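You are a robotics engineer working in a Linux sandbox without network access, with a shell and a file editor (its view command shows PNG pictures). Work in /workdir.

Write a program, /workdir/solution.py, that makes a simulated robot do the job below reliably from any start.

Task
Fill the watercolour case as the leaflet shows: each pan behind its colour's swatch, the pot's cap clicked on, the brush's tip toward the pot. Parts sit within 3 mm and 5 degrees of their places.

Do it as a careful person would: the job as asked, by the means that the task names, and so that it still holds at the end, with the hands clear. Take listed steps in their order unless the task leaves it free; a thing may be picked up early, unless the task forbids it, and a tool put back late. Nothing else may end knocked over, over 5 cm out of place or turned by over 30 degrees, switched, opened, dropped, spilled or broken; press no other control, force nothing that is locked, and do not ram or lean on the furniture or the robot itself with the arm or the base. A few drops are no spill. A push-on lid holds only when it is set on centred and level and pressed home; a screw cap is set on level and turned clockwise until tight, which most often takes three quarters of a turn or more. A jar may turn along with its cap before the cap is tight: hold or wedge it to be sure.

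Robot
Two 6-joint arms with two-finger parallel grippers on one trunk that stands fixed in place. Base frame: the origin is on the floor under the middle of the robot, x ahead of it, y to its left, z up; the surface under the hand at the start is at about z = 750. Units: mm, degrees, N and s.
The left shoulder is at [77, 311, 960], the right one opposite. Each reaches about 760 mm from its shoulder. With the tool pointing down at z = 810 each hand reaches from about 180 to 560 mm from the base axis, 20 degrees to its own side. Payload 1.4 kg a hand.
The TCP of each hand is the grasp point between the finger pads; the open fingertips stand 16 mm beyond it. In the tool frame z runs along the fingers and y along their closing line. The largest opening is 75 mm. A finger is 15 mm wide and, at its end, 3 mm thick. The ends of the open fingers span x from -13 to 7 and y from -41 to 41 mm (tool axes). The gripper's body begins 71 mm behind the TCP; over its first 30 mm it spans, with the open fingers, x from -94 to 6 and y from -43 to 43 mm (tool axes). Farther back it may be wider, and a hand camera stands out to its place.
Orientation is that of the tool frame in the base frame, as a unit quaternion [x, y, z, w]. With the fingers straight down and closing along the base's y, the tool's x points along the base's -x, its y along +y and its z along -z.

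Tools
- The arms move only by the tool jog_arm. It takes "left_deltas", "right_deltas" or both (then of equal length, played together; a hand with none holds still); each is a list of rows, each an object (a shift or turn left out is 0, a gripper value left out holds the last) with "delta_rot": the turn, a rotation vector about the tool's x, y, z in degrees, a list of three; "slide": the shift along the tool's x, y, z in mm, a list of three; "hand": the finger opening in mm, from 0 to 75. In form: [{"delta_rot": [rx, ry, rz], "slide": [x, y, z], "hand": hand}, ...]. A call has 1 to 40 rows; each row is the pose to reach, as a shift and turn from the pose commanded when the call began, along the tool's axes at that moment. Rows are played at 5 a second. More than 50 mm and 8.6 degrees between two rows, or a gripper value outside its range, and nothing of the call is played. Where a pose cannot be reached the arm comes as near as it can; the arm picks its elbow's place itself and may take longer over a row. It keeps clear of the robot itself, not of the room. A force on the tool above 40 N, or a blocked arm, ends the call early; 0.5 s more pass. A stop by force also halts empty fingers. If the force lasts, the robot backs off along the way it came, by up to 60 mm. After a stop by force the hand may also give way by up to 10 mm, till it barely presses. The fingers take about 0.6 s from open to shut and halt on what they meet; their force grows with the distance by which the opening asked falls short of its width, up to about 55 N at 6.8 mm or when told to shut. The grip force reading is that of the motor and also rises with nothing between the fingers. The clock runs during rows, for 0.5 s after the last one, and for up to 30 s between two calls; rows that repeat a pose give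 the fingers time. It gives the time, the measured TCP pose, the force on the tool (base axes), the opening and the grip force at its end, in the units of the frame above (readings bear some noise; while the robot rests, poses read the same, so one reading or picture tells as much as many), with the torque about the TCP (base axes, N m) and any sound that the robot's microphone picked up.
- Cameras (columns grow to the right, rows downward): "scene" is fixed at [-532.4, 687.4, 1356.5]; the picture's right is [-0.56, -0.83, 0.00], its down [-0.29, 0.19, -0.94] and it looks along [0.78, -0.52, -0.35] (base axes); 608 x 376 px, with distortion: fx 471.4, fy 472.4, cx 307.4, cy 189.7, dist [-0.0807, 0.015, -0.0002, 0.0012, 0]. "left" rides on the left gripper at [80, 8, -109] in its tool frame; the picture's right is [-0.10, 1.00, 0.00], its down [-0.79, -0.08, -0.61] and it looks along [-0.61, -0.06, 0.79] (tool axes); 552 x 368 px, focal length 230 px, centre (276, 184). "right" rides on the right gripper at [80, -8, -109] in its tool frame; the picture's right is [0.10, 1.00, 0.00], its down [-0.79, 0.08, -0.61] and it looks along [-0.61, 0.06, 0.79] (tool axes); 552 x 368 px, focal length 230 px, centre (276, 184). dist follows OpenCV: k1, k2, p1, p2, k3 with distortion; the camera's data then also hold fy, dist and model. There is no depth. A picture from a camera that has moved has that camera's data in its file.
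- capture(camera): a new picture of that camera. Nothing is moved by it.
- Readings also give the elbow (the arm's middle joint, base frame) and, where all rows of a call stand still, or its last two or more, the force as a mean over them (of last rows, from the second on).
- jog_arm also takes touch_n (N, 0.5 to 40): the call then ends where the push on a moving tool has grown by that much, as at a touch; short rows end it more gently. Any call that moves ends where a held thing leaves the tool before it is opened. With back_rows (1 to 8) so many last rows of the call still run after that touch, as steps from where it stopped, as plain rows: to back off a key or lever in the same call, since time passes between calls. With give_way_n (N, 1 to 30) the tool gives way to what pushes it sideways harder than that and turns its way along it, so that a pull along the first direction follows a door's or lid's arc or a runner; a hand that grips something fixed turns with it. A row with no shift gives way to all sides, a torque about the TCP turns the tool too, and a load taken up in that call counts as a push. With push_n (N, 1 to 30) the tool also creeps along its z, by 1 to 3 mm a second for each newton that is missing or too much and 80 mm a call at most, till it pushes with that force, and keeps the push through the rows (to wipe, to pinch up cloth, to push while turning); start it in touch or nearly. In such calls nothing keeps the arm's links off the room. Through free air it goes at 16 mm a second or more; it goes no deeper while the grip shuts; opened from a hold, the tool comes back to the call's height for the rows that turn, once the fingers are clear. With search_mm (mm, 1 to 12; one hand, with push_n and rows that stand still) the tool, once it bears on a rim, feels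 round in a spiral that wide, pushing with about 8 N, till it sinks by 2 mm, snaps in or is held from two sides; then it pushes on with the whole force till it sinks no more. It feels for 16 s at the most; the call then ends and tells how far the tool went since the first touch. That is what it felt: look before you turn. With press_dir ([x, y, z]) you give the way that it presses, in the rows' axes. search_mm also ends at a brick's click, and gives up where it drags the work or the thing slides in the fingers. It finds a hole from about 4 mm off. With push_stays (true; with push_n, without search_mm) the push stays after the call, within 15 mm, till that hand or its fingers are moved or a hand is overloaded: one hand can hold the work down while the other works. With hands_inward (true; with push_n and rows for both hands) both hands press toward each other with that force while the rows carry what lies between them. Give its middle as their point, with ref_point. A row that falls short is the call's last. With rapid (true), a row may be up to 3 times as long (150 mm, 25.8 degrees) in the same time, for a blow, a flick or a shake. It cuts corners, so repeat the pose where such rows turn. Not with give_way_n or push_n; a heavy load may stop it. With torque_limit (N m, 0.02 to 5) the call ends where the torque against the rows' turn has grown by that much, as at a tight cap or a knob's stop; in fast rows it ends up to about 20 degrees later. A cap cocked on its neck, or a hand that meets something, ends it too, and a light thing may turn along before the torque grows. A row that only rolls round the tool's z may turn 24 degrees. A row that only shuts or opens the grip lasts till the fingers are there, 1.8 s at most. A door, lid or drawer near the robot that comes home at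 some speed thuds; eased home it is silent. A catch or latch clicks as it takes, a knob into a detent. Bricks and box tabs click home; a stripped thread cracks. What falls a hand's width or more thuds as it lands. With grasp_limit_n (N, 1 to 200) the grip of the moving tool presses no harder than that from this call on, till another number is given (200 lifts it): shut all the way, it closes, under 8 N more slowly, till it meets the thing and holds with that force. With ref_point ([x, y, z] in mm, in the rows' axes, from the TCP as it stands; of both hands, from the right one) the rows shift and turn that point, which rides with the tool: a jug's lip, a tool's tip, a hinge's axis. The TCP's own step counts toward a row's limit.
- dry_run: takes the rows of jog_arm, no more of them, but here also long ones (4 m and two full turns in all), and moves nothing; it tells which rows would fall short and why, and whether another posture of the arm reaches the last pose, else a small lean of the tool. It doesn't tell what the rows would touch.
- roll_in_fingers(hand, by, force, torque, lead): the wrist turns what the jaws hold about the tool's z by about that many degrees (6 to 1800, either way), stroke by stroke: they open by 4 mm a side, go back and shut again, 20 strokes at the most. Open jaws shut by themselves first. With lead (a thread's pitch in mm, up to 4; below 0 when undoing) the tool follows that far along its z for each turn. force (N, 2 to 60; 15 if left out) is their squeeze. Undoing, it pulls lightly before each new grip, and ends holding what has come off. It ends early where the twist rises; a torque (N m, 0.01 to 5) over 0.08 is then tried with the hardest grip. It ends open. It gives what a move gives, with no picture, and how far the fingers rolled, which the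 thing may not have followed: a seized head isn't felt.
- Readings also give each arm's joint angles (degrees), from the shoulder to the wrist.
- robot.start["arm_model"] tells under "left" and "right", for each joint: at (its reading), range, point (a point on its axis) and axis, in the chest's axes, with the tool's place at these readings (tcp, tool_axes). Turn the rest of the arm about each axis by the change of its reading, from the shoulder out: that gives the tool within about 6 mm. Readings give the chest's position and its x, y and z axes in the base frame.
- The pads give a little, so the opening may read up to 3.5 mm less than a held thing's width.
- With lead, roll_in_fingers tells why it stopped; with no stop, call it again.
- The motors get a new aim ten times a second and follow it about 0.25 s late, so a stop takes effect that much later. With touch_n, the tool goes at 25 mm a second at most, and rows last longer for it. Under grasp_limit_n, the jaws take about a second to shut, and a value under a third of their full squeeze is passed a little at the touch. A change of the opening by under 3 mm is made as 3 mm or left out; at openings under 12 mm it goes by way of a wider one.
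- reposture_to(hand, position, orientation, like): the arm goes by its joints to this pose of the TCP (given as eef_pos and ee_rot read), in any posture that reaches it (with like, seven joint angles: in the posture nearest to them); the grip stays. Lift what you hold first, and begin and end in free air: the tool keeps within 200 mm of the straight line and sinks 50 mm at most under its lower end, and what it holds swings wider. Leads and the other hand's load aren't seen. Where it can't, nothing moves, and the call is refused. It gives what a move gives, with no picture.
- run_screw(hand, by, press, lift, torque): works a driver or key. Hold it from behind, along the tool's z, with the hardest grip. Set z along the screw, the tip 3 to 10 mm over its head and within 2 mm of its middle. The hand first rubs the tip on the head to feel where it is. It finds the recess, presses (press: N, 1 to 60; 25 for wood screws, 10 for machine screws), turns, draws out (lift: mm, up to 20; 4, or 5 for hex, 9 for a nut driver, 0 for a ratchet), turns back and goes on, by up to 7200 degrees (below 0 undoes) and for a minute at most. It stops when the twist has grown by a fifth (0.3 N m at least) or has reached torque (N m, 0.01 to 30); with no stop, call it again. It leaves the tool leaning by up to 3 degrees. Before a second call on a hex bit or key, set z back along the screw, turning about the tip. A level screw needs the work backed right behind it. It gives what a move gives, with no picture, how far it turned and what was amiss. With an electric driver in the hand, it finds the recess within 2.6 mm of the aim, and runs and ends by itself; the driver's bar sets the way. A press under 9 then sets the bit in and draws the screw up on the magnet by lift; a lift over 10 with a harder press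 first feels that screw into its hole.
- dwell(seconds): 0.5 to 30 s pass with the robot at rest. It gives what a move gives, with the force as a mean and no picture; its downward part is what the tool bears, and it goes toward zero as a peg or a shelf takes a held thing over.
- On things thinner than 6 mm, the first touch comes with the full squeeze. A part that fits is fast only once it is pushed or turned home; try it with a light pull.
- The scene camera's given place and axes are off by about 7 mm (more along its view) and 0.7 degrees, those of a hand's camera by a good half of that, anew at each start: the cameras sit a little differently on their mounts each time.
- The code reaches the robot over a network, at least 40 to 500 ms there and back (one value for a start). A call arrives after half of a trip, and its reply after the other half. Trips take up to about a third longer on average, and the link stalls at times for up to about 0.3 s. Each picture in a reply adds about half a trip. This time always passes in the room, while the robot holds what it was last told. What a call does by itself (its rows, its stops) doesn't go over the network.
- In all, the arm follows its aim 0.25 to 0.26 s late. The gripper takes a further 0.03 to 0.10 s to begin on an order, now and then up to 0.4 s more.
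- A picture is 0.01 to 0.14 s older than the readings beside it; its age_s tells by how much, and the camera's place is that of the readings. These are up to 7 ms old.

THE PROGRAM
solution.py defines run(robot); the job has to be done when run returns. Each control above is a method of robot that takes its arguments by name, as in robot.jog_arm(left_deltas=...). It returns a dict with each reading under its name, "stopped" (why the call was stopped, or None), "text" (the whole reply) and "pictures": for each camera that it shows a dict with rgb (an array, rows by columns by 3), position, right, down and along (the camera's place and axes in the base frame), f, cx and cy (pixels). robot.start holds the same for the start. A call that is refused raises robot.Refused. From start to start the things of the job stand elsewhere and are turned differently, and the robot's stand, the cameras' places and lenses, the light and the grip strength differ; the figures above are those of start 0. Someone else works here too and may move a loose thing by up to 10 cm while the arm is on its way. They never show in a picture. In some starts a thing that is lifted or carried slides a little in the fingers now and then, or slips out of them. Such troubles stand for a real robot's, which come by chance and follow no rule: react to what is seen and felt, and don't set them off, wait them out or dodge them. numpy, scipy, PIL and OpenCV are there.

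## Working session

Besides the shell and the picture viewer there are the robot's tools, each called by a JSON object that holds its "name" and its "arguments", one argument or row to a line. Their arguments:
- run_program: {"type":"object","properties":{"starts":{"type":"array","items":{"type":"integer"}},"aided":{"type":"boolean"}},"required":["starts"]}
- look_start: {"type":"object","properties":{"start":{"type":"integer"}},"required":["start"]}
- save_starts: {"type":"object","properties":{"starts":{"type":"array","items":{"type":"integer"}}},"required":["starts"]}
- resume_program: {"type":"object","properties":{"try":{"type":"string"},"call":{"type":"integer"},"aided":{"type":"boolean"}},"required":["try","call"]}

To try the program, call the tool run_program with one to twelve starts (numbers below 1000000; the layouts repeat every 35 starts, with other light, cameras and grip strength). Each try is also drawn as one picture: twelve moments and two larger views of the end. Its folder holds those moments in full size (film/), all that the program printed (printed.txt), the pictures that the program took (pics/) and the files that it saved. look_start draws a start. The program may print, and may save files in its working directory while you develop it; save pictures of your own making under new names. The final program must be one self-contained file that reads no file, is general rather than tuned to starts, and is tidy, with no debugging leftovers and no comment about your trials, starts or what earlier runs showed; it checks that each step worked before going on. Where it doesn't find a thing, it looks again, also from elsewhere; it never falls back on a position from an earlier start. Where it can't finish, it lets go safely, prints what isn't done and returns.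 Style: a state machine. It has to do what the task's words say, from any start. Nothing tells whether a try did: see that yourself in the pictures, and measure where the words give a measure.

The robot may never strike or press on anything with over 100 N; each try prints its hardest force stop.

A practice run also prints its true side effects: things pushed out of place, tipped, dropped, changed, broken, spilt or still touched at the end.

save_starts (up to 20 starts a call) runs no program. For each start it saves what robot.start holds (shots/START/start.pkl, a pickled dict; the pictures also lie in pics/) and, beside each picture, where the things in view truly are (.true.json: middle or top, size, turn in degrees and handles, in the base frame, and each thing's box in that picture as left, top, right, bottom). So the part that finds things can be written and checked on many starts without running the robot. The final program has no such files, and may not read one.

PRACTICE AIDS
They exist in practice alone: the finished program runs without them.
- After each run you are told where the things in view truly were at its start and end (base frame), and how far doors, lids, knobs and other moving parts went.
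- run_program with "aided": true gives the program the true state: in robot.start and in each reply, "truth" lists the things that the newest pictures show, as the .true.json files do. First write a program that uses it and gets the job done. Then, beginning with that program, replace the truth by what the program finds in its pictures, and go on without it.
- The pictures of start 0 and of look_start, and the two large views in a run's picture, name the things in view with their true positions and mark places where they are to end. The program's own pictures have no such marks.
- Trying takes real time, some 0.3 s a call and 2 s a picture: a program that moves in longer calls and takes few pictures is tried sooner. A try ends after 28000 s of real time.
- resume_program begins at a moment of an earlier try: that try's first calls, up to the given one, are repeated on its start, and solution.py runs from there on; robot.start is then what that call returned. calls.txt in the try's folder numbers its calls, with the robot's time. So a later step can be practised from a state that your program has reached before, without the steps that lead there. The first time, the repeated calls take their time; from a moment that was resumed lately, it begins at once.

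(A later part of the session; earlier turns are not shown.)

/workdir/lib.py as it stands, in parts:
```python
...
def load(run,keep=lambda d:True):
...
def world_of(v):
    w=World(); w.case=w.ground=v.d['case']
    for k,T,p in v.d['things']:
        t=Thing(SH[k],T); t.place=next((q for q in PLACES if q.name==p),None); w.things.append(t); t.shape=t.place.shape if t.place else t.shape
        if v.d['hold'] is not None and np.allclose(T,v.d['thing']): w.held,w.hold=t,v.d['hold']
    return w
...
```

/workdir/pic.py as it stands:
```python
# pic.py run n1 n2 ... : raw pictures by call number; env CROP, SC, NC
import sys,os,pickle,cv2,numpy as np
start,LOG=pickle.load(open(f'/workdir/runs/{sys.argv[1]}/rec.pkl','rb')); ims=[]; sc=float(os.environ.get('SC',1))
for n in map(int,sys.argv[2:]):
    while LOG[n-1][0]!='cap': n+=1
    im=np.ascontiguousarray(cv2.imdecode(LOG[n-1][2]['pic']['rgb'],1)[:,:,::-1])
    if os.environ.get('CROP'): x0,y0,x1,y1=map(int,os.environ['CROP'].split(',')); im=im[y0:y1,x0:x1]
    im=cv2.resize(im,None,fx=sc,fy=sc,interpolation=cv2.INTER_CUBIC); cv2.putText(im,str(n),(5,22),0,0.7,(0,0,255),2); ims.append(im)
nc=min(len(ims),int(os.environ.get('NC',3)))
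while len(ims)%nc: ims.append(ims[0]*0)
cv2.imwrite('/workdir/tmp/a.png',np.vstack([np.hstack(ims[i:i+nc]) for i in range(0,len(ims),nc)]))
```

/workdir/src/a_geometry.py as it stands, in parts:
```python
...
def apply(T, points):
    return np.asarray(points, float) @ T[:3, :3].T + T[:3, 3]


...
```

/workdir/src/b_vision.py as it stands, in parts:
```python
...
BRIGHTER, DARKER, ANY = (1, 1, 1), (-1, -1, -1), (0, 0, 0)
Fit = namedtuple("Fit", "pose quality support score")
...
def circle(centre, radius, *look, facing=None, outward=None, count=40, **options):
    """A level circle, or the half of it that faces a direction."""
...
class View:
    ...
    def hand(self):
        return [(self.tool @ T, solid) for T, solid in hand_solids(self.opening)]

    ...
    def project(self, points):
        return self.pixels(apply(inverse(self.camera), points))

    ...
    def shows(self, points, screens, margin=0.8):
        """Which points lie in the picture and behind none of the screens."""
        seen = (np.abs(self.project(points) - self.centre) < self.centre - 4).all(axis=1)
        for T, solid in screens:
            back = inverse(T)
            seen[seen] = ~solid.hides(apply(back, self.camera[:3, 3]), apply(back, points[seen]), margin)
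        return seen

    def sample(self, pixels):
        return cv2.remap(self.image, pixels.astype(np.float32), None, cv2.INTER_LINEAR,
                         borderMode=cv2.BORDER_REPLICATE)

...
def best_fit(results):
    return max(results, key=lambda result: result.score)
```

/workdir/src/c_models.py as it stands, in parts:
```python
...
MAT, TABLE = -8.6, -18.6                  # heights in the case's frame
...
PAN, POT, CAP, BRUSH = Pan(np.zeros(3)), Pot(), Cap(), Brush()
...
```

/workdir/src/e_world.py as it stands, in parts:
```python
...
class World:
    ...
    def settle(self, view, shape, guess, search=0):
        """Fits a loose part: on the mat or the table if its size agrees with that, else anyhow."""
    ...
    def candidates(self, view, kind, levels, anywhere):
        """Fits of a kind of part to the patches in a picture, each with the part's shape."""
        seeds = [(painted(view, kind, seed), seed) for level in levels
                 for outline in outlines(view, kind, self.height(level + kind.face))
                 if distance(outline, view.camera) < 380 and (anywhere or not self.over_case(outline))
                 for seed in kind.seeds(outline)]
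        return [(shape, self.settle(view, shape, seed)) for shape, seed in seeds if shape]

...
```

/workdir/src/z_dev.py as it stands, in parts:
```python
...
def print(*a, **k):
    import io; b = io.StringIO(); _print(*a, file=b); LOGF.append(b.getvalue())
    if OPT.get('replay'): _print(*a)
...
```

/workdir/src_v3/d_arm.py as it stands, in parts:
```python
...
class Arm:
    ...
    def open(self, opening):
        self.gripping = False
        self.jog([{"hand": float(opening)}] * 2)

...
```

{"name": "run_program", "arguments": {
  "starts": [112],
  "aided": true
}}

```text
start 112: the program ran to its end; ended at 1847 s after 541 calls; force stops 0; side effects: none; picture: runs/026_start112/film.png
truly, at the start (base frame, mm): yellow paint pan middle [520.0, -245.0, 769.0], turned -93.0 degrees; beige paint pan middle [440.0, 212.0, 769.0], turned -89.0 degrees; orange paint pan middle [440.0, -379.0, 769.0], turned -87.0 degrees; red paint pan middle [510.0, 286.0, 769.0], turned -51.0 degrees; pink paint pan middle [423.0, 136.0, 769.0], turned 69.0 degrees; purple paint pan middle [520.0, -312.0, 769.0], turned -82.0 degrees; blue paint pan middle [520.0, 212.0, 769.0], turned -94.0 degrees; teal paint pan middle [500.0, -396.0, 769.0], turned 92.0 degrees; green paint pan middle [440.0, -245.0, 769.0], turned -88.0 degrees; brown paint pan middle [520.0, 145.0, 769.0], turned -84.0 degrees; grey paint pan middle [440.0, -312.0, 769.0], turned -98.0 degrees; black paint pan middle [440.0, 279.0, 769.0], turned -99.0 degrees; water pot middle [610.0, -265.0, 782.0], turned -90.0 degrees; mop brush middle [620.0, 207.0, 778.0], turned 54.0 degrees; pot cap middle [610.0, -350.0, 767.0], turned -90.0 degrees; blue t-shirt middle [392.0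, 741.0, 760.0], its own corners (two of the hem, then the upper outer ends) [[192.0, 892.0, 752.0], [215.0, 580.0, 752.0], [504.0, 529.0, 754.0], [489.0, 914.0, 751.0]], the middle of its top edge [500.0, 742.0, 752.0], 56% lying open
truly, at the end (base frame, mm): yellow paint pan middle [520.0, -245.0, 769.0], turned -93.0 degrees; beige paint pan middle [440.0, 212.0, 769.0], turned -89.0 degrees; orange paint pan middle [440.0, -379.0, 769.0], turned -87.0 degrees; red paint pan middle [510.0, 286.0, 769.0], turned -51.0 degrees; pink paint pan middle [423.0, 136.0, 769.0], turned 70.0 degrees; purple paint pan middle [520.0, -312.0, 769.0], turned -82.0 degrees; blue paint pan middle [520.0, 212.0, 769.0], turned -94.0 degrees; teal paint pan middle [500.0, -396.0, 769.0], turned 92.0 degrees; green paint pan middle [440.0, -245.0, 769.0], turned -88.0 degrees; brown paint pan middle [520.0, 145.0, 769.0], turned -84.0 degrees; grey paint pan middle [440.0, -312.0, 769.0], turned -98.0 degrees; black paint pan middle [440.0, 279.0, 769.0], turned -99.0 degrees; water pot middle [510.0, -127.0, 793.0], turned -77.0 degrees; mop brush middle [620.0, 208.0, 778.0], turned 4.0 degrees; pot cap middle [547.0, -151.0, 785.0], turned -146.0 degrees; blue t-shirt middle [392.0, 741.0, 760.0], its own corners (two of the hem, then the upper outer ends) [[192.0, 892.0, 752.0], [215.0, 580.0, 752.0], [504.0, 529.0, 754.0], [489.0, 914.0, 751.0]], the middle of its top edge [500.0, 742.0, 752.0], 56% lying open
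solution.py:1506: RuntimeWarning: invalid value encountered in arcsin
  lean, heel_down = 180 - tilt(tool), np.arcsin(tool[2, 0]) / RAD
Not done: yellow pan, beige pan, orange pan, red pan, pink pan, purple pan, blue pan, teal pan, green pan, brown pan, grey pan, black pan, water pot, calls 541 pics 241 cpu 650 troubles 0
```

```bash
cd /workdir; grep -v "^   [a-z]* pan \|^   #[0-9]* \(A\|none\)[^a-z]*q[0-9.]* s[0-9.]*$" runs/026_start112/log.txt | awk '/PLAN pot cap|LAYING/{f=1} f' | cut -c1-170 | head -90
```

```text
 ! LAYING pot cap [ 0. 82.  0.]
== PLAN pot cap right cost 3.7 pitch 48 open 57 SPARE t0>82 w43 cpu 5.6
== PICK pot cap #60 t 122.8
   #62 none q0.57 s0.17 reloc [89.5 -301.3 -9.5 130.1] t1 q0.93/0.82 fz-9.7 miss [-0.1 -0.6 46.0] err[-0.5 -1.2 -0.9]
   #64 none q0.54 s0.13 reloc [89.4 -301.6 -8.9 130.1] t1 q0.95/0.73 fz-8.9 miss [1.5 1.0 15.1] err[-0.6 -1.5 -0.3]
   #66 none q0.45 s0.10 reloc [89.0 -301.2 -8.7 130.1] t1 q0.80/0.58 fz-8.7 miss [0.5 -0.6 0.7] err[-1.0 -1.1 -0.1]
   #68 none q0.64 s0.14 hold [0.4 1.0 0.1] q0.69/0.53 w 41.8 err[-0.9 -2.1 0.0]
== SET_ASIDE pot cap #69 t 145.5
 ! cannot lay
== PLAN pot cap right cost 3.7 pitch 48 open 57 SPARE t82>0 w43 cpu 3.0
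== PICK pot cap #76 t 161.9
   #78 none q0.78 s0.07 RELOC FAILED [-200.0 -30.6 2.7 0.0] t82 q0.18/0.18 fz-14.2 miss [-1.7 0.7 43.9] err[-35.1 -22.6 15.3] TILT180
== PLAN pot cap right cost 2.0 pitch 6 open 57  cpu 1.1
== PICK pot cap #78 t 166.8
   #81 A3.8 q0.97 s0.53 reloc [-158.2 -7.1 -18.5 106.9] t0 q0.97/0.81 fz-17.5 miss [-2.2 -2.8 43.2] err[-0.2 0.9 0.1] TILT180
   #83 A0.4 q0.96 s0.50 reloc [-158.3 -7.1 -18.5 106.9] t0 q0.92/0.70 fz-17.3 miss [-0.2 1.2 17.5] err[-0.3 0.9 0.1] TILT180
   #85 A2.0 q0.94 s0.47 reloc [-158.3 -7.2 -18.5 106.9] t0 q0.92/0.67 fz-17.4 miss [-0.5 1.6 8.0] err[-0.3 0.8 0.1] TILT180
   #87 A1.5 q0.94 s0.48 reloc [-158.4 -7.2 -18.6 106.9] t0 q0.93/0.61 fz-17.2 miss [-0.4 1.7 7.9] err[-0.4 0.8 0.0] TILT180
   #89 A3.5 q0.93 s0.46 reloc [-158.3 -7.3 -18.6 106.9] t0 q0.94/0.63 fz-17.3 miss [-0.4 1.7 7.7] err[-0.3 0.7 0.0] TILT180
pick: something is in the fingers' way
== RECOVER pot cap #89 t 187.3
== SEARCH pot cap #90 t 190.3
 ! searched pot cap [-157 -7 -19 0 0 44] true ([362.0, -58.0, 757.0], 10.0, 180) err[0.6 0.7 0.0] TILT180
== PLAN pot cap right cost 1.9 pitch 6 open 57  cpu 1.7
== PICK pot cap #92 t 195.1
   #94 A1.1 q0.88 s0.39 reloc [-157.7 -7.1 -18.5 43.5] t0 q0.93/0.70 fz-16.8 miss [0.3 1.4 45.6] err[0.3 0.9 0.1] TILT180
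   #96 A0.9 q0.90 s0.22 reloc [-157.8 -6.9 -18.5 43.5] t0 q0.77/0.59 fz-16.7 miss [0.0 1.7 15.9] err[0.2 1.1 0.1] TILT180
   #98 A0.1 q0.92 s0.17 RELOC FAILED [-157.8 -6.9 -18.5 43.5] t0 q0.77/0.59 fz-16.8 miss [-0.5 0.3 0.2] err[0.2 1.1 0.1] TILT180
pick: the part has gone
== RECOVER pot cap #98 t 206.9
== SEARCH pot cap #99 t 209.8
 ! searched pot cap [-157 -7 -19 0 0 32] true ([362.0, -58.0, 757.0], 10.0, 180) err[0.8 0.6 0.0] TILT180
== PLAN pot cap right cost 1.9 pitch 6 open 57  cpu 1.6
== PICK pot cap #101 t 212.8
   #103 A0.6 q0.88 s0.32 reloc [-157.5 -7.2 -18.5 32.0] t0 q0.92/0.66 fz-16.6 miss [1.4 1.6 46.2] err[0.5 0.8 0.1] TILT180
   #105 A2.0 q0.91 s0.29 reloc [-157.6 -7.3 -18.4 32.0] t0 q0.79/0.59 fz-16.8 miss [-0.6 1.2 14.8] err[0.4 0.7 0.2] TILT180
   #107 A0.2 q0.90 s0.25 reloc [-157.8 -7.4 -18.1 32.0] t0 q0.63/0.46 fz-16.8 miss [1.3 -0.1 0.1] err[0.2 0.6 0.5] TILT180
   #109 A0.5 q0.92 s0.26 hold [0.4 -1.7 0.0] q0.59/0.42 w 42.2 err[0.3 -0.3 1.6] TILT180
== PUT pot cap #110 t 230.4
   #112 A1.9 q1.00 s0.25 hold [0.6 -2.0 0.1] q0.90/0.64 at [-0.6 0.8 16.3 0.1 0.2 0.3] err[-0.5 0.3 1.9] TILT179
   #114 A1.2 q1.00 s0.25 hold [0.6 -2.1 0.0] q0.87/0.66 at [-0.7 0.7 12.4 0.2 0.2 0.0] err[-0.6 0.1 2.0] TILT179
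   #116 A0.4 q1.00 s0.25 hold [0.6 -2.1 0.0] q0.87/0.64 at [-0.5 0.7 10.1 0.1 0.2 0.0] err[-0.4 0.1 1.7] TILT179
   #118 A1.4 q0.98 s0.24 hold [0.6 -2.2 0.2] q0.92/0.65 at [0.0 1.0 8.3 0.1 -0.2 -0.1] err[0.0 0.4 1.9] TILT180
   #120 A1.7 q0.92 s0.23 hold [0.5 -2.6 0.3] q0.84/0.58 at [0.3 1.3 8.2 0.6 -0.5 -0.2] err[-0.7 0.7 1.8] TILT180
   #122 A0.3 q0.95 s0.24 hold [0.5 -2.7 0.3] q0.85/0.56 at [0.6 1.5 8.5 0.5 -0.1 -0.2] err[-0.4 0.9 2.1] TILT180
   #124 A1.0 q0.99 s0.25 hold [0.4 -2.7 0.3] q0.82/0.58 at [0.6 1.4 8.4 0.6 -0.2 -0.2] err[-0.3 0.8 2.0] TILT180
   #126 A0.5 q1.00 s0.25 hold [0.4 -2.7 0.3] q0.80/0.57 at [0.8 1.5 8.4 0.6 -0.1 -0.2] err[-0.1 0.9 2.0] TILT180
   #128 A0.6 q0.99 s0.24 hold [0.5 -2.7 0.3] q0.87/0.58 at [0.9 1.5 8.4 0.6 -0.2 -0.2] err[-0.1 0.9 2.0] TILT180
   #130 A0.9 q1.00 s0.25 hold [0.5 -2.7 0.3] q0.84/0.57 at [0.7 1.3 8.4 0.7 -0.4 -0.2] err[-0.3 0.7 2.0] TILT180
   #132 A1.9 q0.96 s0.24 hold [0.5 -2.7 0.4] q0.79/0.57 at [0.8 1.3 8.3 0.5 -0.2 0.1] err[-0.1 0.7 1.9] TILT180
   #134 A1.1 q0.97 s0.24 SLIP [1.2 -6.1 0.0] q0.89/0.59 at [0.8 1.9 9.2 1.0 0.1 0.2] err[-0.2 1.2 2.8] TILT180
   #136 A1.5 q0.93 s0.24 hold [1.1 -6.0 0.2] q0.85/0.56 at [0.6 2.1 9.3 0.6 0.1 0.2] err[-0.3 1.5 2.9] TILT180
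   #138 A1.4 q0.99 s0.25 hold [1.2 -6.0 0.2] q0.87/0.59 at [0.5 1.9 9.2 0.7 -0.1 0.2] err[-0.4 1.3 2.8] TILT180
   #140 A0.4 q0.99 s0.24 hold [1.1 -6.0 0.2] q0.90/0.60 at [0.5 1.8 9.1 0.7 -0.2 0.2] err[-0.4 1.2 2.7] TILT180
   #142 A0.7 q0.98 s0.24 hold [1.2 -6.0 0.2] q0.90/0.58 at [0.4 1.6 9.1 0.8 -0.3 0.1] err[-0.6 0.9 2.7] TILT180
   #144 A0.2 q0.99 s0.24 hold [1.1 -6.0 0.2] q0.87/0.58 at [0.3 1.4 9.1 0.9 -0.4 0.1] err[-0.7 0.8 2.7] TILT180
   #146 A3.3 q0.94 s0.23 hold [1.1 -6.1 0.2] q0.85/0.58 at [0.6 1.5 8.9 0.8 -0.1 0.2] err[-0.4 0.9 2.5] TILT180
   #148 A5.6 q0.85 s0.22 hold [1.1 -6.1 0.2] q0.89/0.60 at [0.8 1.8 8.6 0.4 0.1 0.2] err[-0.1 1.2 2.2] TILT180
put: the part does not go in
== RECOVER pot cap #148 t 282.8
== PUT pot cap #151 t 291.6
   #153 A2.1 q0.98 s0.25 hold [1.4 -5.7 0.2] q0.89/0.59 at [0.3 2.3 17.8 -0.2 -0.5 0.3] err[-0.7 0.8 2.4] TILT179
   #155 A0.6 q0.99 s0.24 hold [1.2 -5.7 -0.4] q0.82/0.58 at [-0.9 0.4 10.5 0.4 0.1 0.0] err[0.2 0.8 2.1] TILT179
   #157 A0.2 q0.99 s0.24 hold [1.2 -5.7 -0.4] q0.85/0.59 at [-0.4 0.5 10.2 0.3 0.1 0.0] err[-0.3 0.9 1.8] TILT179
   #159 A1.6 q0.96 s0.24 hold [1.2 -6.0 0.0] q0.85/0.58 at [-0.4 0.6 9.0 0.4 0.0 -0.1] err[-0.4 1.0 2.6] TILT180
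   #161 A2.4 q0.92 s0.23 hold [1.2 -6.1 0.2] q0.81/0.58 at [-0.3 1.0 9.0 0.5 0.1 -0.1] err[-0.2 1.4 2.6] TILT180
   #163 A0.3 q0.94 s0.23 hold [1.2 -6.1 0.2] q0.82/0.60 at [-0.4 0.9 9.1 0.6 0.0 -0.1] err[-0.4 1.3 2.7] TILT180
   #165 A0.3 q0.98 s0.24 hold [1.2 -6.1 0.2] q0.84/0.59 at [-0.5 0.9 9.2 0.6 0.0 -0.1] err[-0.4 1.3 2.8] TILT180
   #167 A0.2 q0.99 s0.24 hold [1.2 -6.0 0.2] q0.82/0.58 at [-0.4 0.9 9.2 0.6 0.1 -0.1] err[-0.3 1.3 2.8] TILT180
   #169 A0.8 q0.98 s0.24 hold [1.2 -6.1 0.2] q0.81/0.59 at [-0.4 0.8 9.2 0.7 0.0 0.0] err[-0.3 1.2 2.8] TILT180
   #171 A0.1 q0.99 s0.24 hold [1.2 -6.1 0.2] q0.79/0.59 at [-0.4 0.9 9.2 0.7 0.1 0.0] err[-0.3 1.3 2.8] TILT180
   #173 A2.3 q0.94 s0.23 hold [1.2 -6.1 0.2] q0.82/0.53 at [-0.4 1.0 9.0 0.8 0.0 0.1] err[-0.3 1.3 2.6] TILT180
   #175 A6.0 q0.84 s0.22 hold [1.2 -6.2 0.2] q0.82/0.58 at [-0.2 1.2 8.7 0.6 0.1 0.1] err[-0.1 1.6 2.3] TILT180
   #177 A1.5 q0.94 s0.23 hold [1.2 -6.2 0.2] q0.84/0.59 at [-0.3 1.4 9.2 0.6 0.0 0.2] err[-0.2 0.7 2.8] TILT180
   #179 A0.8 q0.98 s0.24 hold [1.1 -6.1 0.3] q0.85/0.58 at [-0.2 1.3 9.1 0.7 0.0 0.2] err[-0.2 0.6 2.7] TILT180
   #181 A0.1 q0.95 s0.24 hold [1.1 -6.1 0.2] q0.85/0.58 at [-0.2 1.3 9.1 0.7 0.0 0.2] err[-1.2 0.7 2.7] TILT180
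   #183 A0.8 q0.99 s0.24 hold [1.1 -6.1 0.3] q0.84/0.61 at [-0.3 1.2 9.0 0.8 -0.2 0.2] err[-0.3 0.6 2.6] TILT180
   #185 A1.0 q0.99 s0.24 hold [1.2 -6.2 0.3] q0.84/0.65 at [-0.4 1.2 9.1 0.8 -0.3 0.3] err[-0.4 0.6 2.7] TILT180
   #187 A3.8 q0.92 s0.23 hold [1.2 -6.2 0.2] q0.84/0.61 at [0.0 1.3 8.8 0.8 0.1 0.3] err[-1.0 0.7 2.4] TILT180
put: the case is not where it was
== RECOVER pot cap #189 t 345.7
== SET_ASIDE pot cap #190 t 348.8
   #198 A2.5 q0.91 s0.21 RELOC FAILED [-161.3 39.7 -13.8 0.0] t0 q0.53/0.53 fz-15.4 err[-3.4 2.7 4.8] TILT180
== SEARCH pot cap #198 t 364.8
 ! searched pot cap [-157 37 -19 0 0 43] true ([362.0, -13.0, 757.0], -10.0, 180) err[1.0 0.3 0.0] TILT180
== PLAN pot cap right cost 1.9 pitch 6 open 57  cpu 1.6
== PICK pot cap #200 t 369.2
   #202 A2.0 q0.82 s0.35 reloc [-157.3 37.3 -18.3 42.6] t0 q0.95/0.69 fz-16.7 miss [-1.1 -1.7 45.0] err[0.7 0.3 0.3] TILT180
   #204 A0.4 q0.80 s0.23 reloc [-157.4 37.6 -18.5 42.6] t0 q0.72/0.53 fz-16.5 miss [-0.1 0.1 15.8] err[0.6 0.6 0.1] TILT180
   #206 none q0.68 s0.16 reloc [-158.4 36.8 -17.0 42.6] t0 q0.63/0.44 fz-16.6 miss [-0.1 0.6 -1.5] err[-0.4 -0.2 1.6] TILT180
```

```bash
cd /workdir; CROP=176,40,376,260 SC=1.7 NC=5 python pic.py 026_start112 62 64 68 71 78 81 83 92 94 96 105 109 112 200 202
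```

```text
(no output)
```

View /workdir/tmp/a.png

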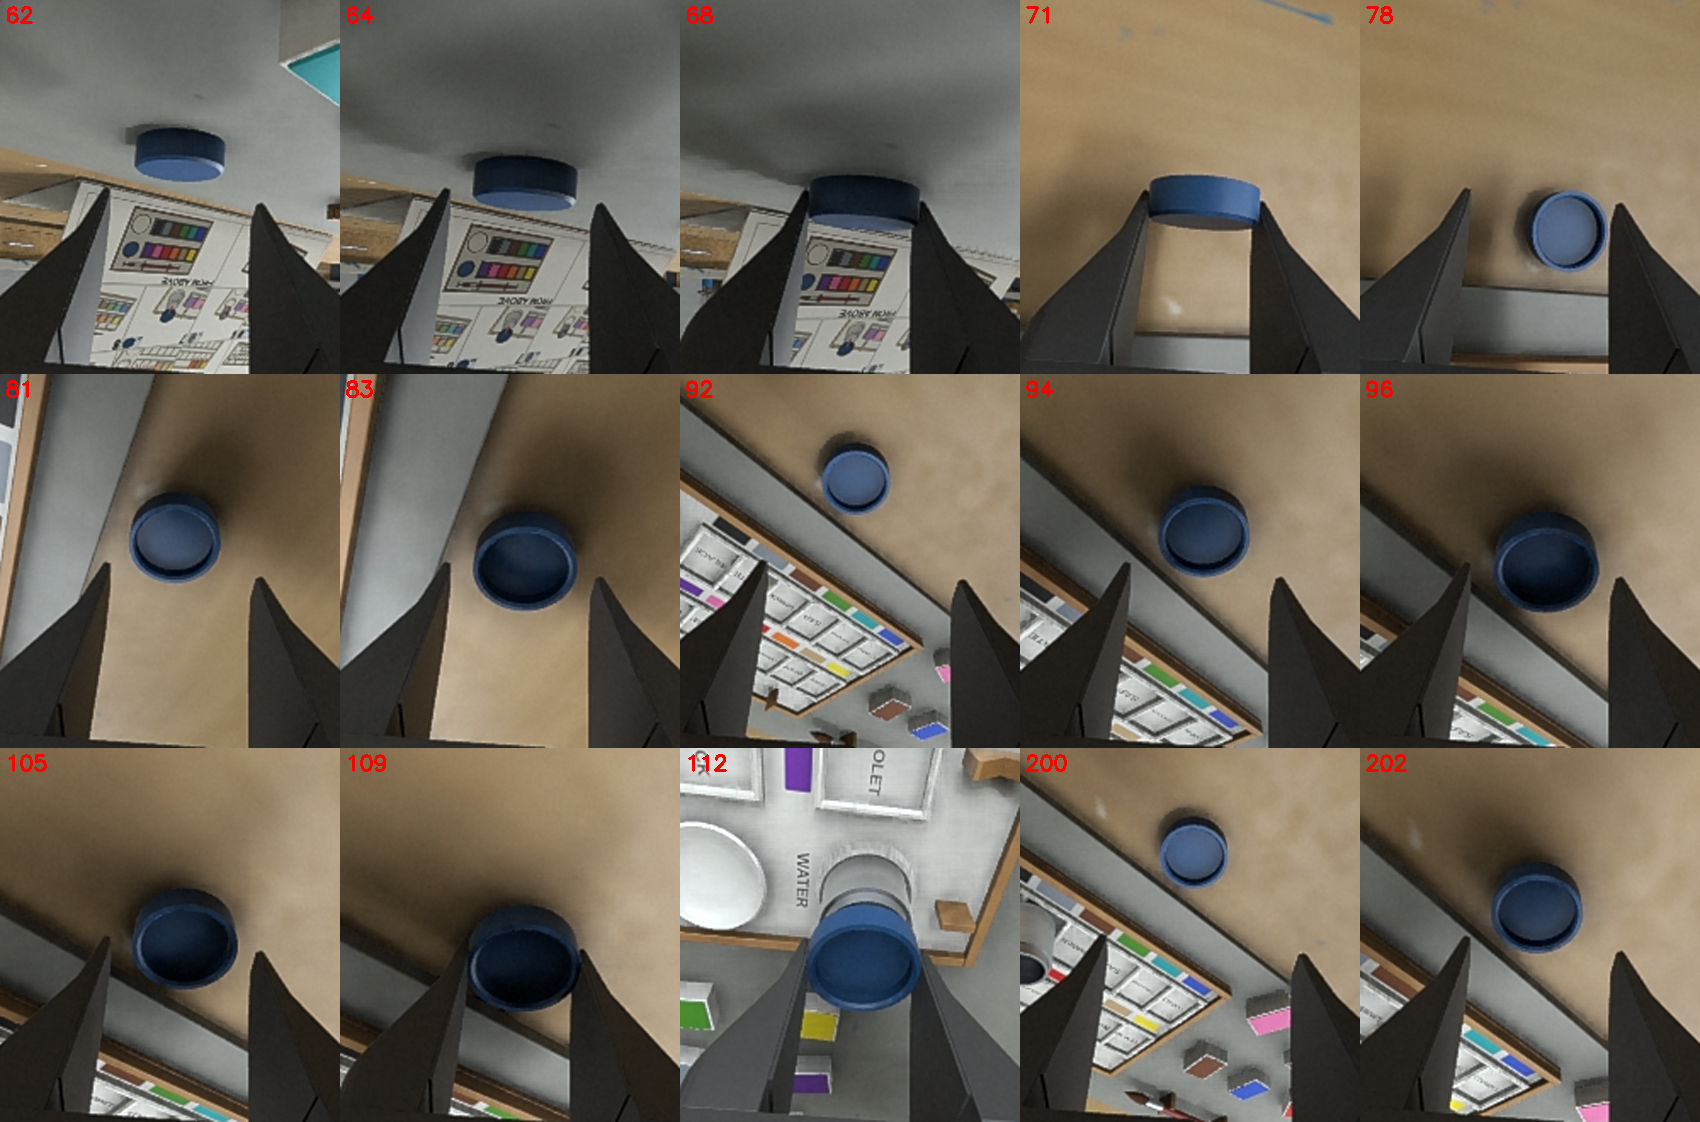

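```bash
cd /workdir; cat > tmp/c1.py <<'E'
exec(open('/workdir/lib.py').read())
def hollow(view,T):
    rings=[circle(Z*14,r,ANY,count=24)[:,:3] for r in (12,14,15.5,16.8,18.8)]
    P=apply(T,np.array(rings)); seen=view.shows(P[-1],view.hand(),0)
    b=view.sample(view.project(P)).sum(axis=2)[:,seen]
    return np.median(b[:-1].min(0)/b[-1]), np.median(b[2:-1].min(0)/b[-1]), np.median(b[2:-1].min(0)/b[[0,-1]].max(0))
for run in ['026_start112']+[r[5:] for r in sorted(glob.glob('runs/02[14]_*'))]:
    V=load(run,lambda d:d['place']=='pot cap' and d['state'] in('pick','search') or d['state']=='survey'); out={0:[],1:[]}
    for v in V.values():
        tr=next((x for x in v.truth or [] if x['name']=='pot cap'),None)
        if not tr or 20<tr['tilt']<160 or v.d['case'] is None or v.d['hold'] is not None: continue
        w=world_of(v)
        if v.d['state']=='pick': r=w.settle(v,CAP,v.d['thing'],12)
        else: r=best_fit([r for _,r in w.candidates(v,CAP,[MAT],False)] or [Fit(0,0,0,0)])
        if r.quality>0.6 and r.support>0.5: out[int(tr['tilt']>90)].append(hollow(v,r.pose))
    for k,a in out.items():
        if a: print(run,'over' if k else 'up  ',len(a),np.min(a,0),np.median(a,0),np.max(a,0))
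E
OMP_NUM_THREADS=1 python tmp/c1.py
```

```text
026_start112 up   7 [0.94 0.96 0.95] [0.96 0.96 0.96] [0.99 1.   0.99]
026_start112 over 17 [0.24 0.32 0.32] [0.33 0.39 0.39] [0.87 0.87 0.77]
021_start106 up   6 [0.94 0.96 0.96] [0.96 0.97 0.97] [0.99 0.99 0.98]
021_start107 up   7 [0.94 0.96 0.95] [0.96 0.97 0.96] [0.98 0.99 0.98]
021_start109 up   7 [0.91 0.93 0.92] [0.98 0.99 0.98] [0.98 1.   0.99]
021_start112 up   7 [0.89 0.95 0.93] [0.97 0.97 0.97] [0.99 1.   0.99]
021_start122 up   7 [0.92 0.93 0.93] [0.96 0.96 0.96] [1.   1.   0.97]
021_start127 up   7 [0.93 0.96 0.96] [0.96 0.98 0.96] [0.99 1.   0.99]
024_start106 up   6 [0.97 0.97 0.9 ] [0.99 0.99 0.97] [1.   1.   0.99]
024_start112 up   7 [0.83 0.92 0.92] [0.97 0.99 0.98] [0.99 1.   0.99]
024_start130 up   7 [0.86 0.86 0.86] [0.92 0.92 0.92] [0.94 0.94 0.94]
024_start138 up   7 [0.94 0.97 0.96] [0.98 0.98 0.98] [1.   1.01 0.99]
024_start141 up   4 [0.92 0.93 0.93] [0.93 0.93 0.93] [0.96 0.97 0.96]
024_start144 up   7 [0.94 0.96 0.96] [0.97 0.98 0.97] [0.99 1.   0.98]
```

```bash
cd /workdir; grep -n "^ ! \|^[a-z_]*: \|SITS NOT\|FAILED\|^==\|^no way" runs/026_start112/log.txt | awk '/#200/{f=1} f' | cut -c1-170 | head -60
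```

```text
137:== PICK pot cap #200 t 369.2
143:== PUT pot cap #211 t 389.9
148:== PRESS pot cap #223 t 411.7
149:   #224 A1.3 q0.97 s0.27 RELOC FAILED [23.9 -101.4 35.5 -0.5] t0 q0.85/0.49 fz36.1 err[-3.0 -0.4 26.1] TILT148
150:== PLAN pot cap right cost 1.8 pitch 6 open 57  cpu 1.9
151:== PICK pot cap #224 t 411.7
152:   #226 A2.0 q0.96 s0.27 RELOC FAILED [23.9 -101.4 35.5 -0.5] t0 q0.38/0.41 fz34.9 miss [1.3 2.0 44.3] err[-3.0 -0.4 26.1] TILT148
153:== SEARCH pot cap #226 t 416.4
178: ! searched pot cap [-131 363 9 0 68 0] true ([547.0, -151.0, 785.0], -146.0, 148) err[-151.6 463.5 -5.1] TILT148
179:== PLAN pot cap left cost 0.7 pitch 56 open 57 SPARE t68>25 w43 cpu 1.7
180:== PICK pot cap #277 t 618.5
181:   #279 A3.0 q0.84 s0.25 RELOC FAILED [-131.0 362.5 8.6 -0.2] t68 q0.24/0.18 fz-8.2 miss [0.9 -0.6 48.1] err[-151.6 463.5 -5.1] TILT148
182:== SEARCH pot cap #279 t 627.9
207: ! searched pot cap None true ([547.0, -151.0, 785.0], -146.0, 148) None
208:== REVIEW pot cap #328 t 821.3
211:   #334 A1.5 q0.96 s0.66 SITS NOT water pot [-0.6 -0.3 0.0 0.0 -0.1 0.0] q0.26/0.21 seated 0.14 askew 0.22 err[35.0 -24.5 -2.9] TILT73
213:   #338 A1.1 q0.88 s0.66 SITS NOT water pot [-0.6 -0.3 0.0 0.0 -0.1 0.0] q0.37/0.38 seated 0.14 askew 0.38 err[35.0 -24.5 -2.9] TILT73
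215:   #340 A0.8 q0.91 s0.39 SITS NOT water pot [-0.6 -0.3 0.0 0.0 -0.1 0.0] q0.18/0.18 seated 0.15 askew 0.19 err[35.0 -24.5 -2.9] TILT73
216:== PLAN water pot right cost 0.8 pitch 6 open 54  cpu 0.5
217:== PICK water pot #340 t 861.7
218:   #343 A1.3 q0.86 s0.44 RELOC FAILED [25.1 -101.5 0.0 -0.3] t0 q0.37/0.36 fz5.2 miss [-2.2 -2.5 42.9] err[35.0 -24.5 -2.9] TILT73
219:== SEARCH water pot #343 t 872.5
244: ! searched water pot None true ([510.0, -127.0, 793.0], -77.0, 73) None
245:== SEARCH water pot #392 t 1103.9
258: ! searched water pot [-64 -9 27 -72 66 75] true ([510.0, -127.0, 793.0], -77.0, 73) err[-56.2 89.9 3.1] TILT73
259:== PLAN water pot left cost 1.2 pitch 40 open 54 SPARE t88>14 w40 cpu 2.5
260:== PICK water pot #417 t 1229.4
261:   #421 A2.3 q0.89 s0.34 RELOC FAILED [-64.2 -8.5 26.9 74.5] t88 q0.30/0.25 fz1.6 miss [-0.5 0.2 48.1] err[-56.2 89.9 3.1] TILT73
262:== SEARCH water pot #421 t 1258.3
287: ! searched water pot None true ([510.0, -127.0, 793.0], -77.0, 73) None
288:== SEARCH water pot #478 t 1540.6
313: ! searched water pot None true ([510.0, -127.0, 793.0], -77.0, 73) None
314:== REVIEW water pot #534 t 1818.1
317:== FINISH water pot #540 t 1840.4
```

```bash
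cd /workdir; sed -n 143,149p runs/026_start112/log.txt | cut -c1-170; SC=0.78 NC=4 python pic.py 026_start112 213 218 220 224 228 230 275 277 334 345 415 417
```

```text
== PUT pot cap #211 t 389.9
   #214 A1.6 q0.99 s0.25 hold [-0.6 -2.2 0.5] q0.87/0.67 at [-0.2 0.7 19.0 -0.5 -0.3 0.2] err[-0.2 0.3 2.6] TILT179
   #216 A0.4 q0.99 s0.25 hold [-0.5 -2.3 0.5] q0.90/0.61 at [-1.4 -0.4 9.8 -0.3 0.3 -0.1] err[-0.3 0.2 2.4] TILT179
   #218 A0.4 q0.99 s0.25 hold [-0.6 -2.3 0.5] q0.89/0.64 at [0.3 -0.3 10.3 -0.4 0.1 -0.1] err[-0.6 0.3 1.9] TILT179
   #220 A0.6 q0.96 s0.24 hold [-0.6 -2.3 0.4] q0.85/0.49 at [-1.2 0.2 -0.5 0.0 0.5 -0.1] err[-1.0 0.6 2.1] TILT179
== PRESS pot cap #223 t 411.7
   #224 A1.3 q0.97 s0.27 RELOC FAILED [23.9 -101.4 35.5 -0.5] t0 q0.85/0.49 fz36.1 err[-3.0 -0.4 26.1] TILT148
```

View /workdir/tmp/a.png

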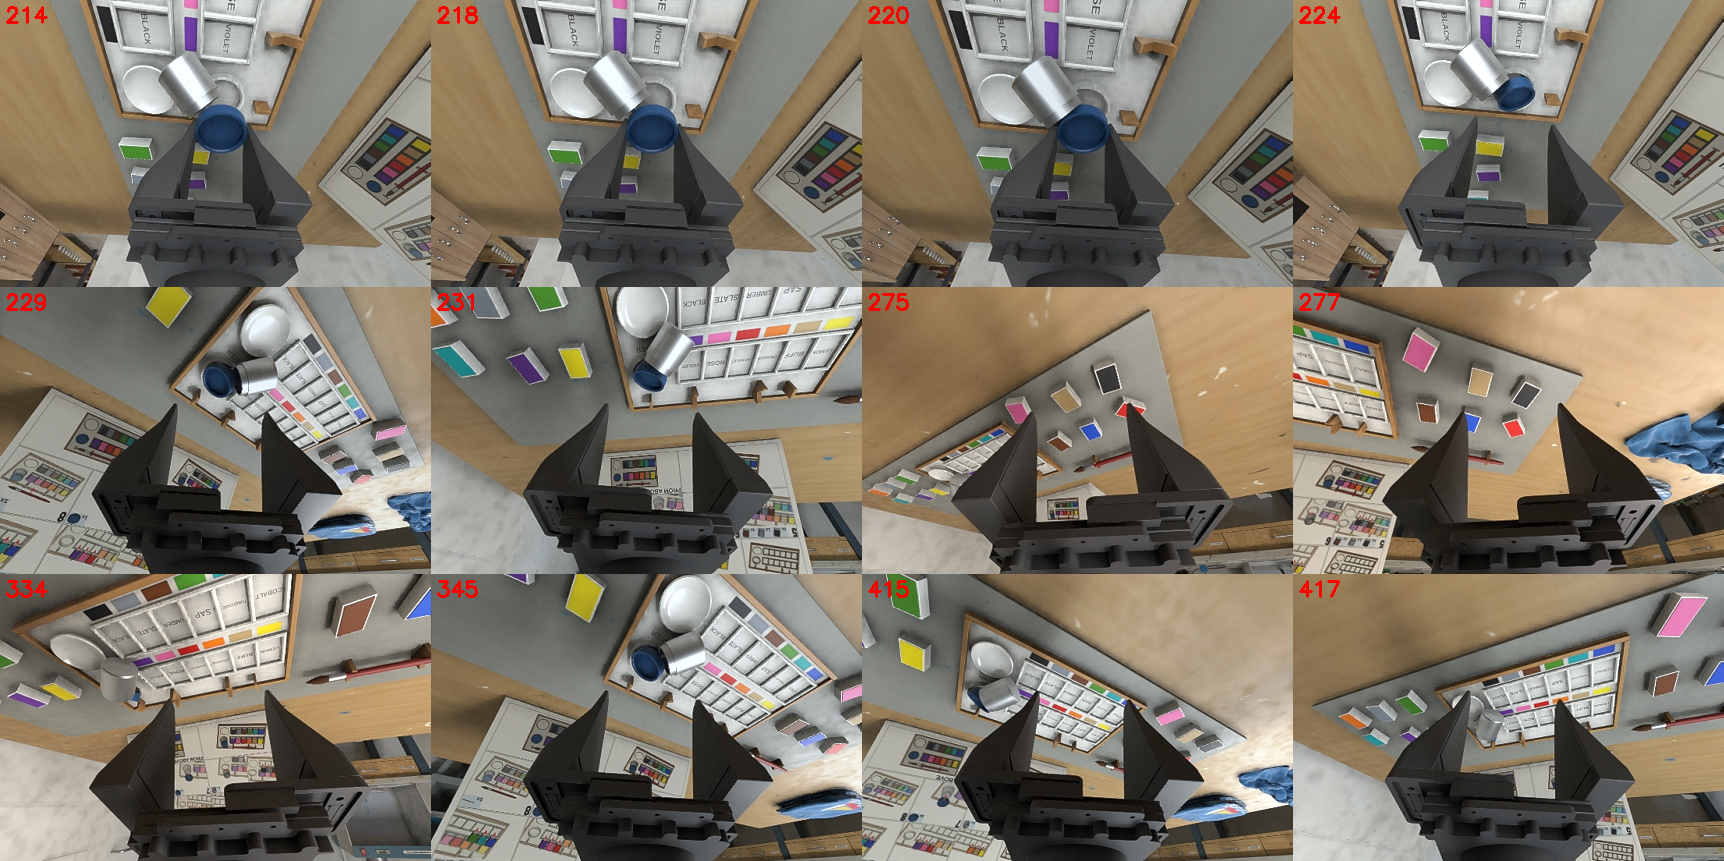

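```bash
cd /workdir; python - <<'E'
import pickle
s,L=pickle.load(open('runs/026_start112/rec.pkl','rb')); last=None
for n,l in enumerate(L[:226],1):
    if l[0]=='cap':
        t=[(x['centre'],x['tilt']) for x in l[2]['truth'] if x['name']=='water pot']
        if t and t!=last and n>100: print(n,t); last=t
E
SC=0.78 NC=4 python pic.py 026_start112 187 189 193 198 200 206 210 214
```

```text
101 [([546.0, -151.0, 790.0], 0)]
132 [([547.0, -151.0, 790.0], 0)]
138 [([546.0, -151.0, 790.0], 0)]
148 [([547.0, -151.0, 790.0], 0)]
193 [([475.0, -67.0, 793.0], 13)]
214 [([516.0, -133.0, 795.0], 65)]
216 [([514.0, -130.0, 794.0], 69)]
220 [([513.0, -130.0, 794.0], 68)]
224 [([510.0, -127.0, 793.0], 73)]
```

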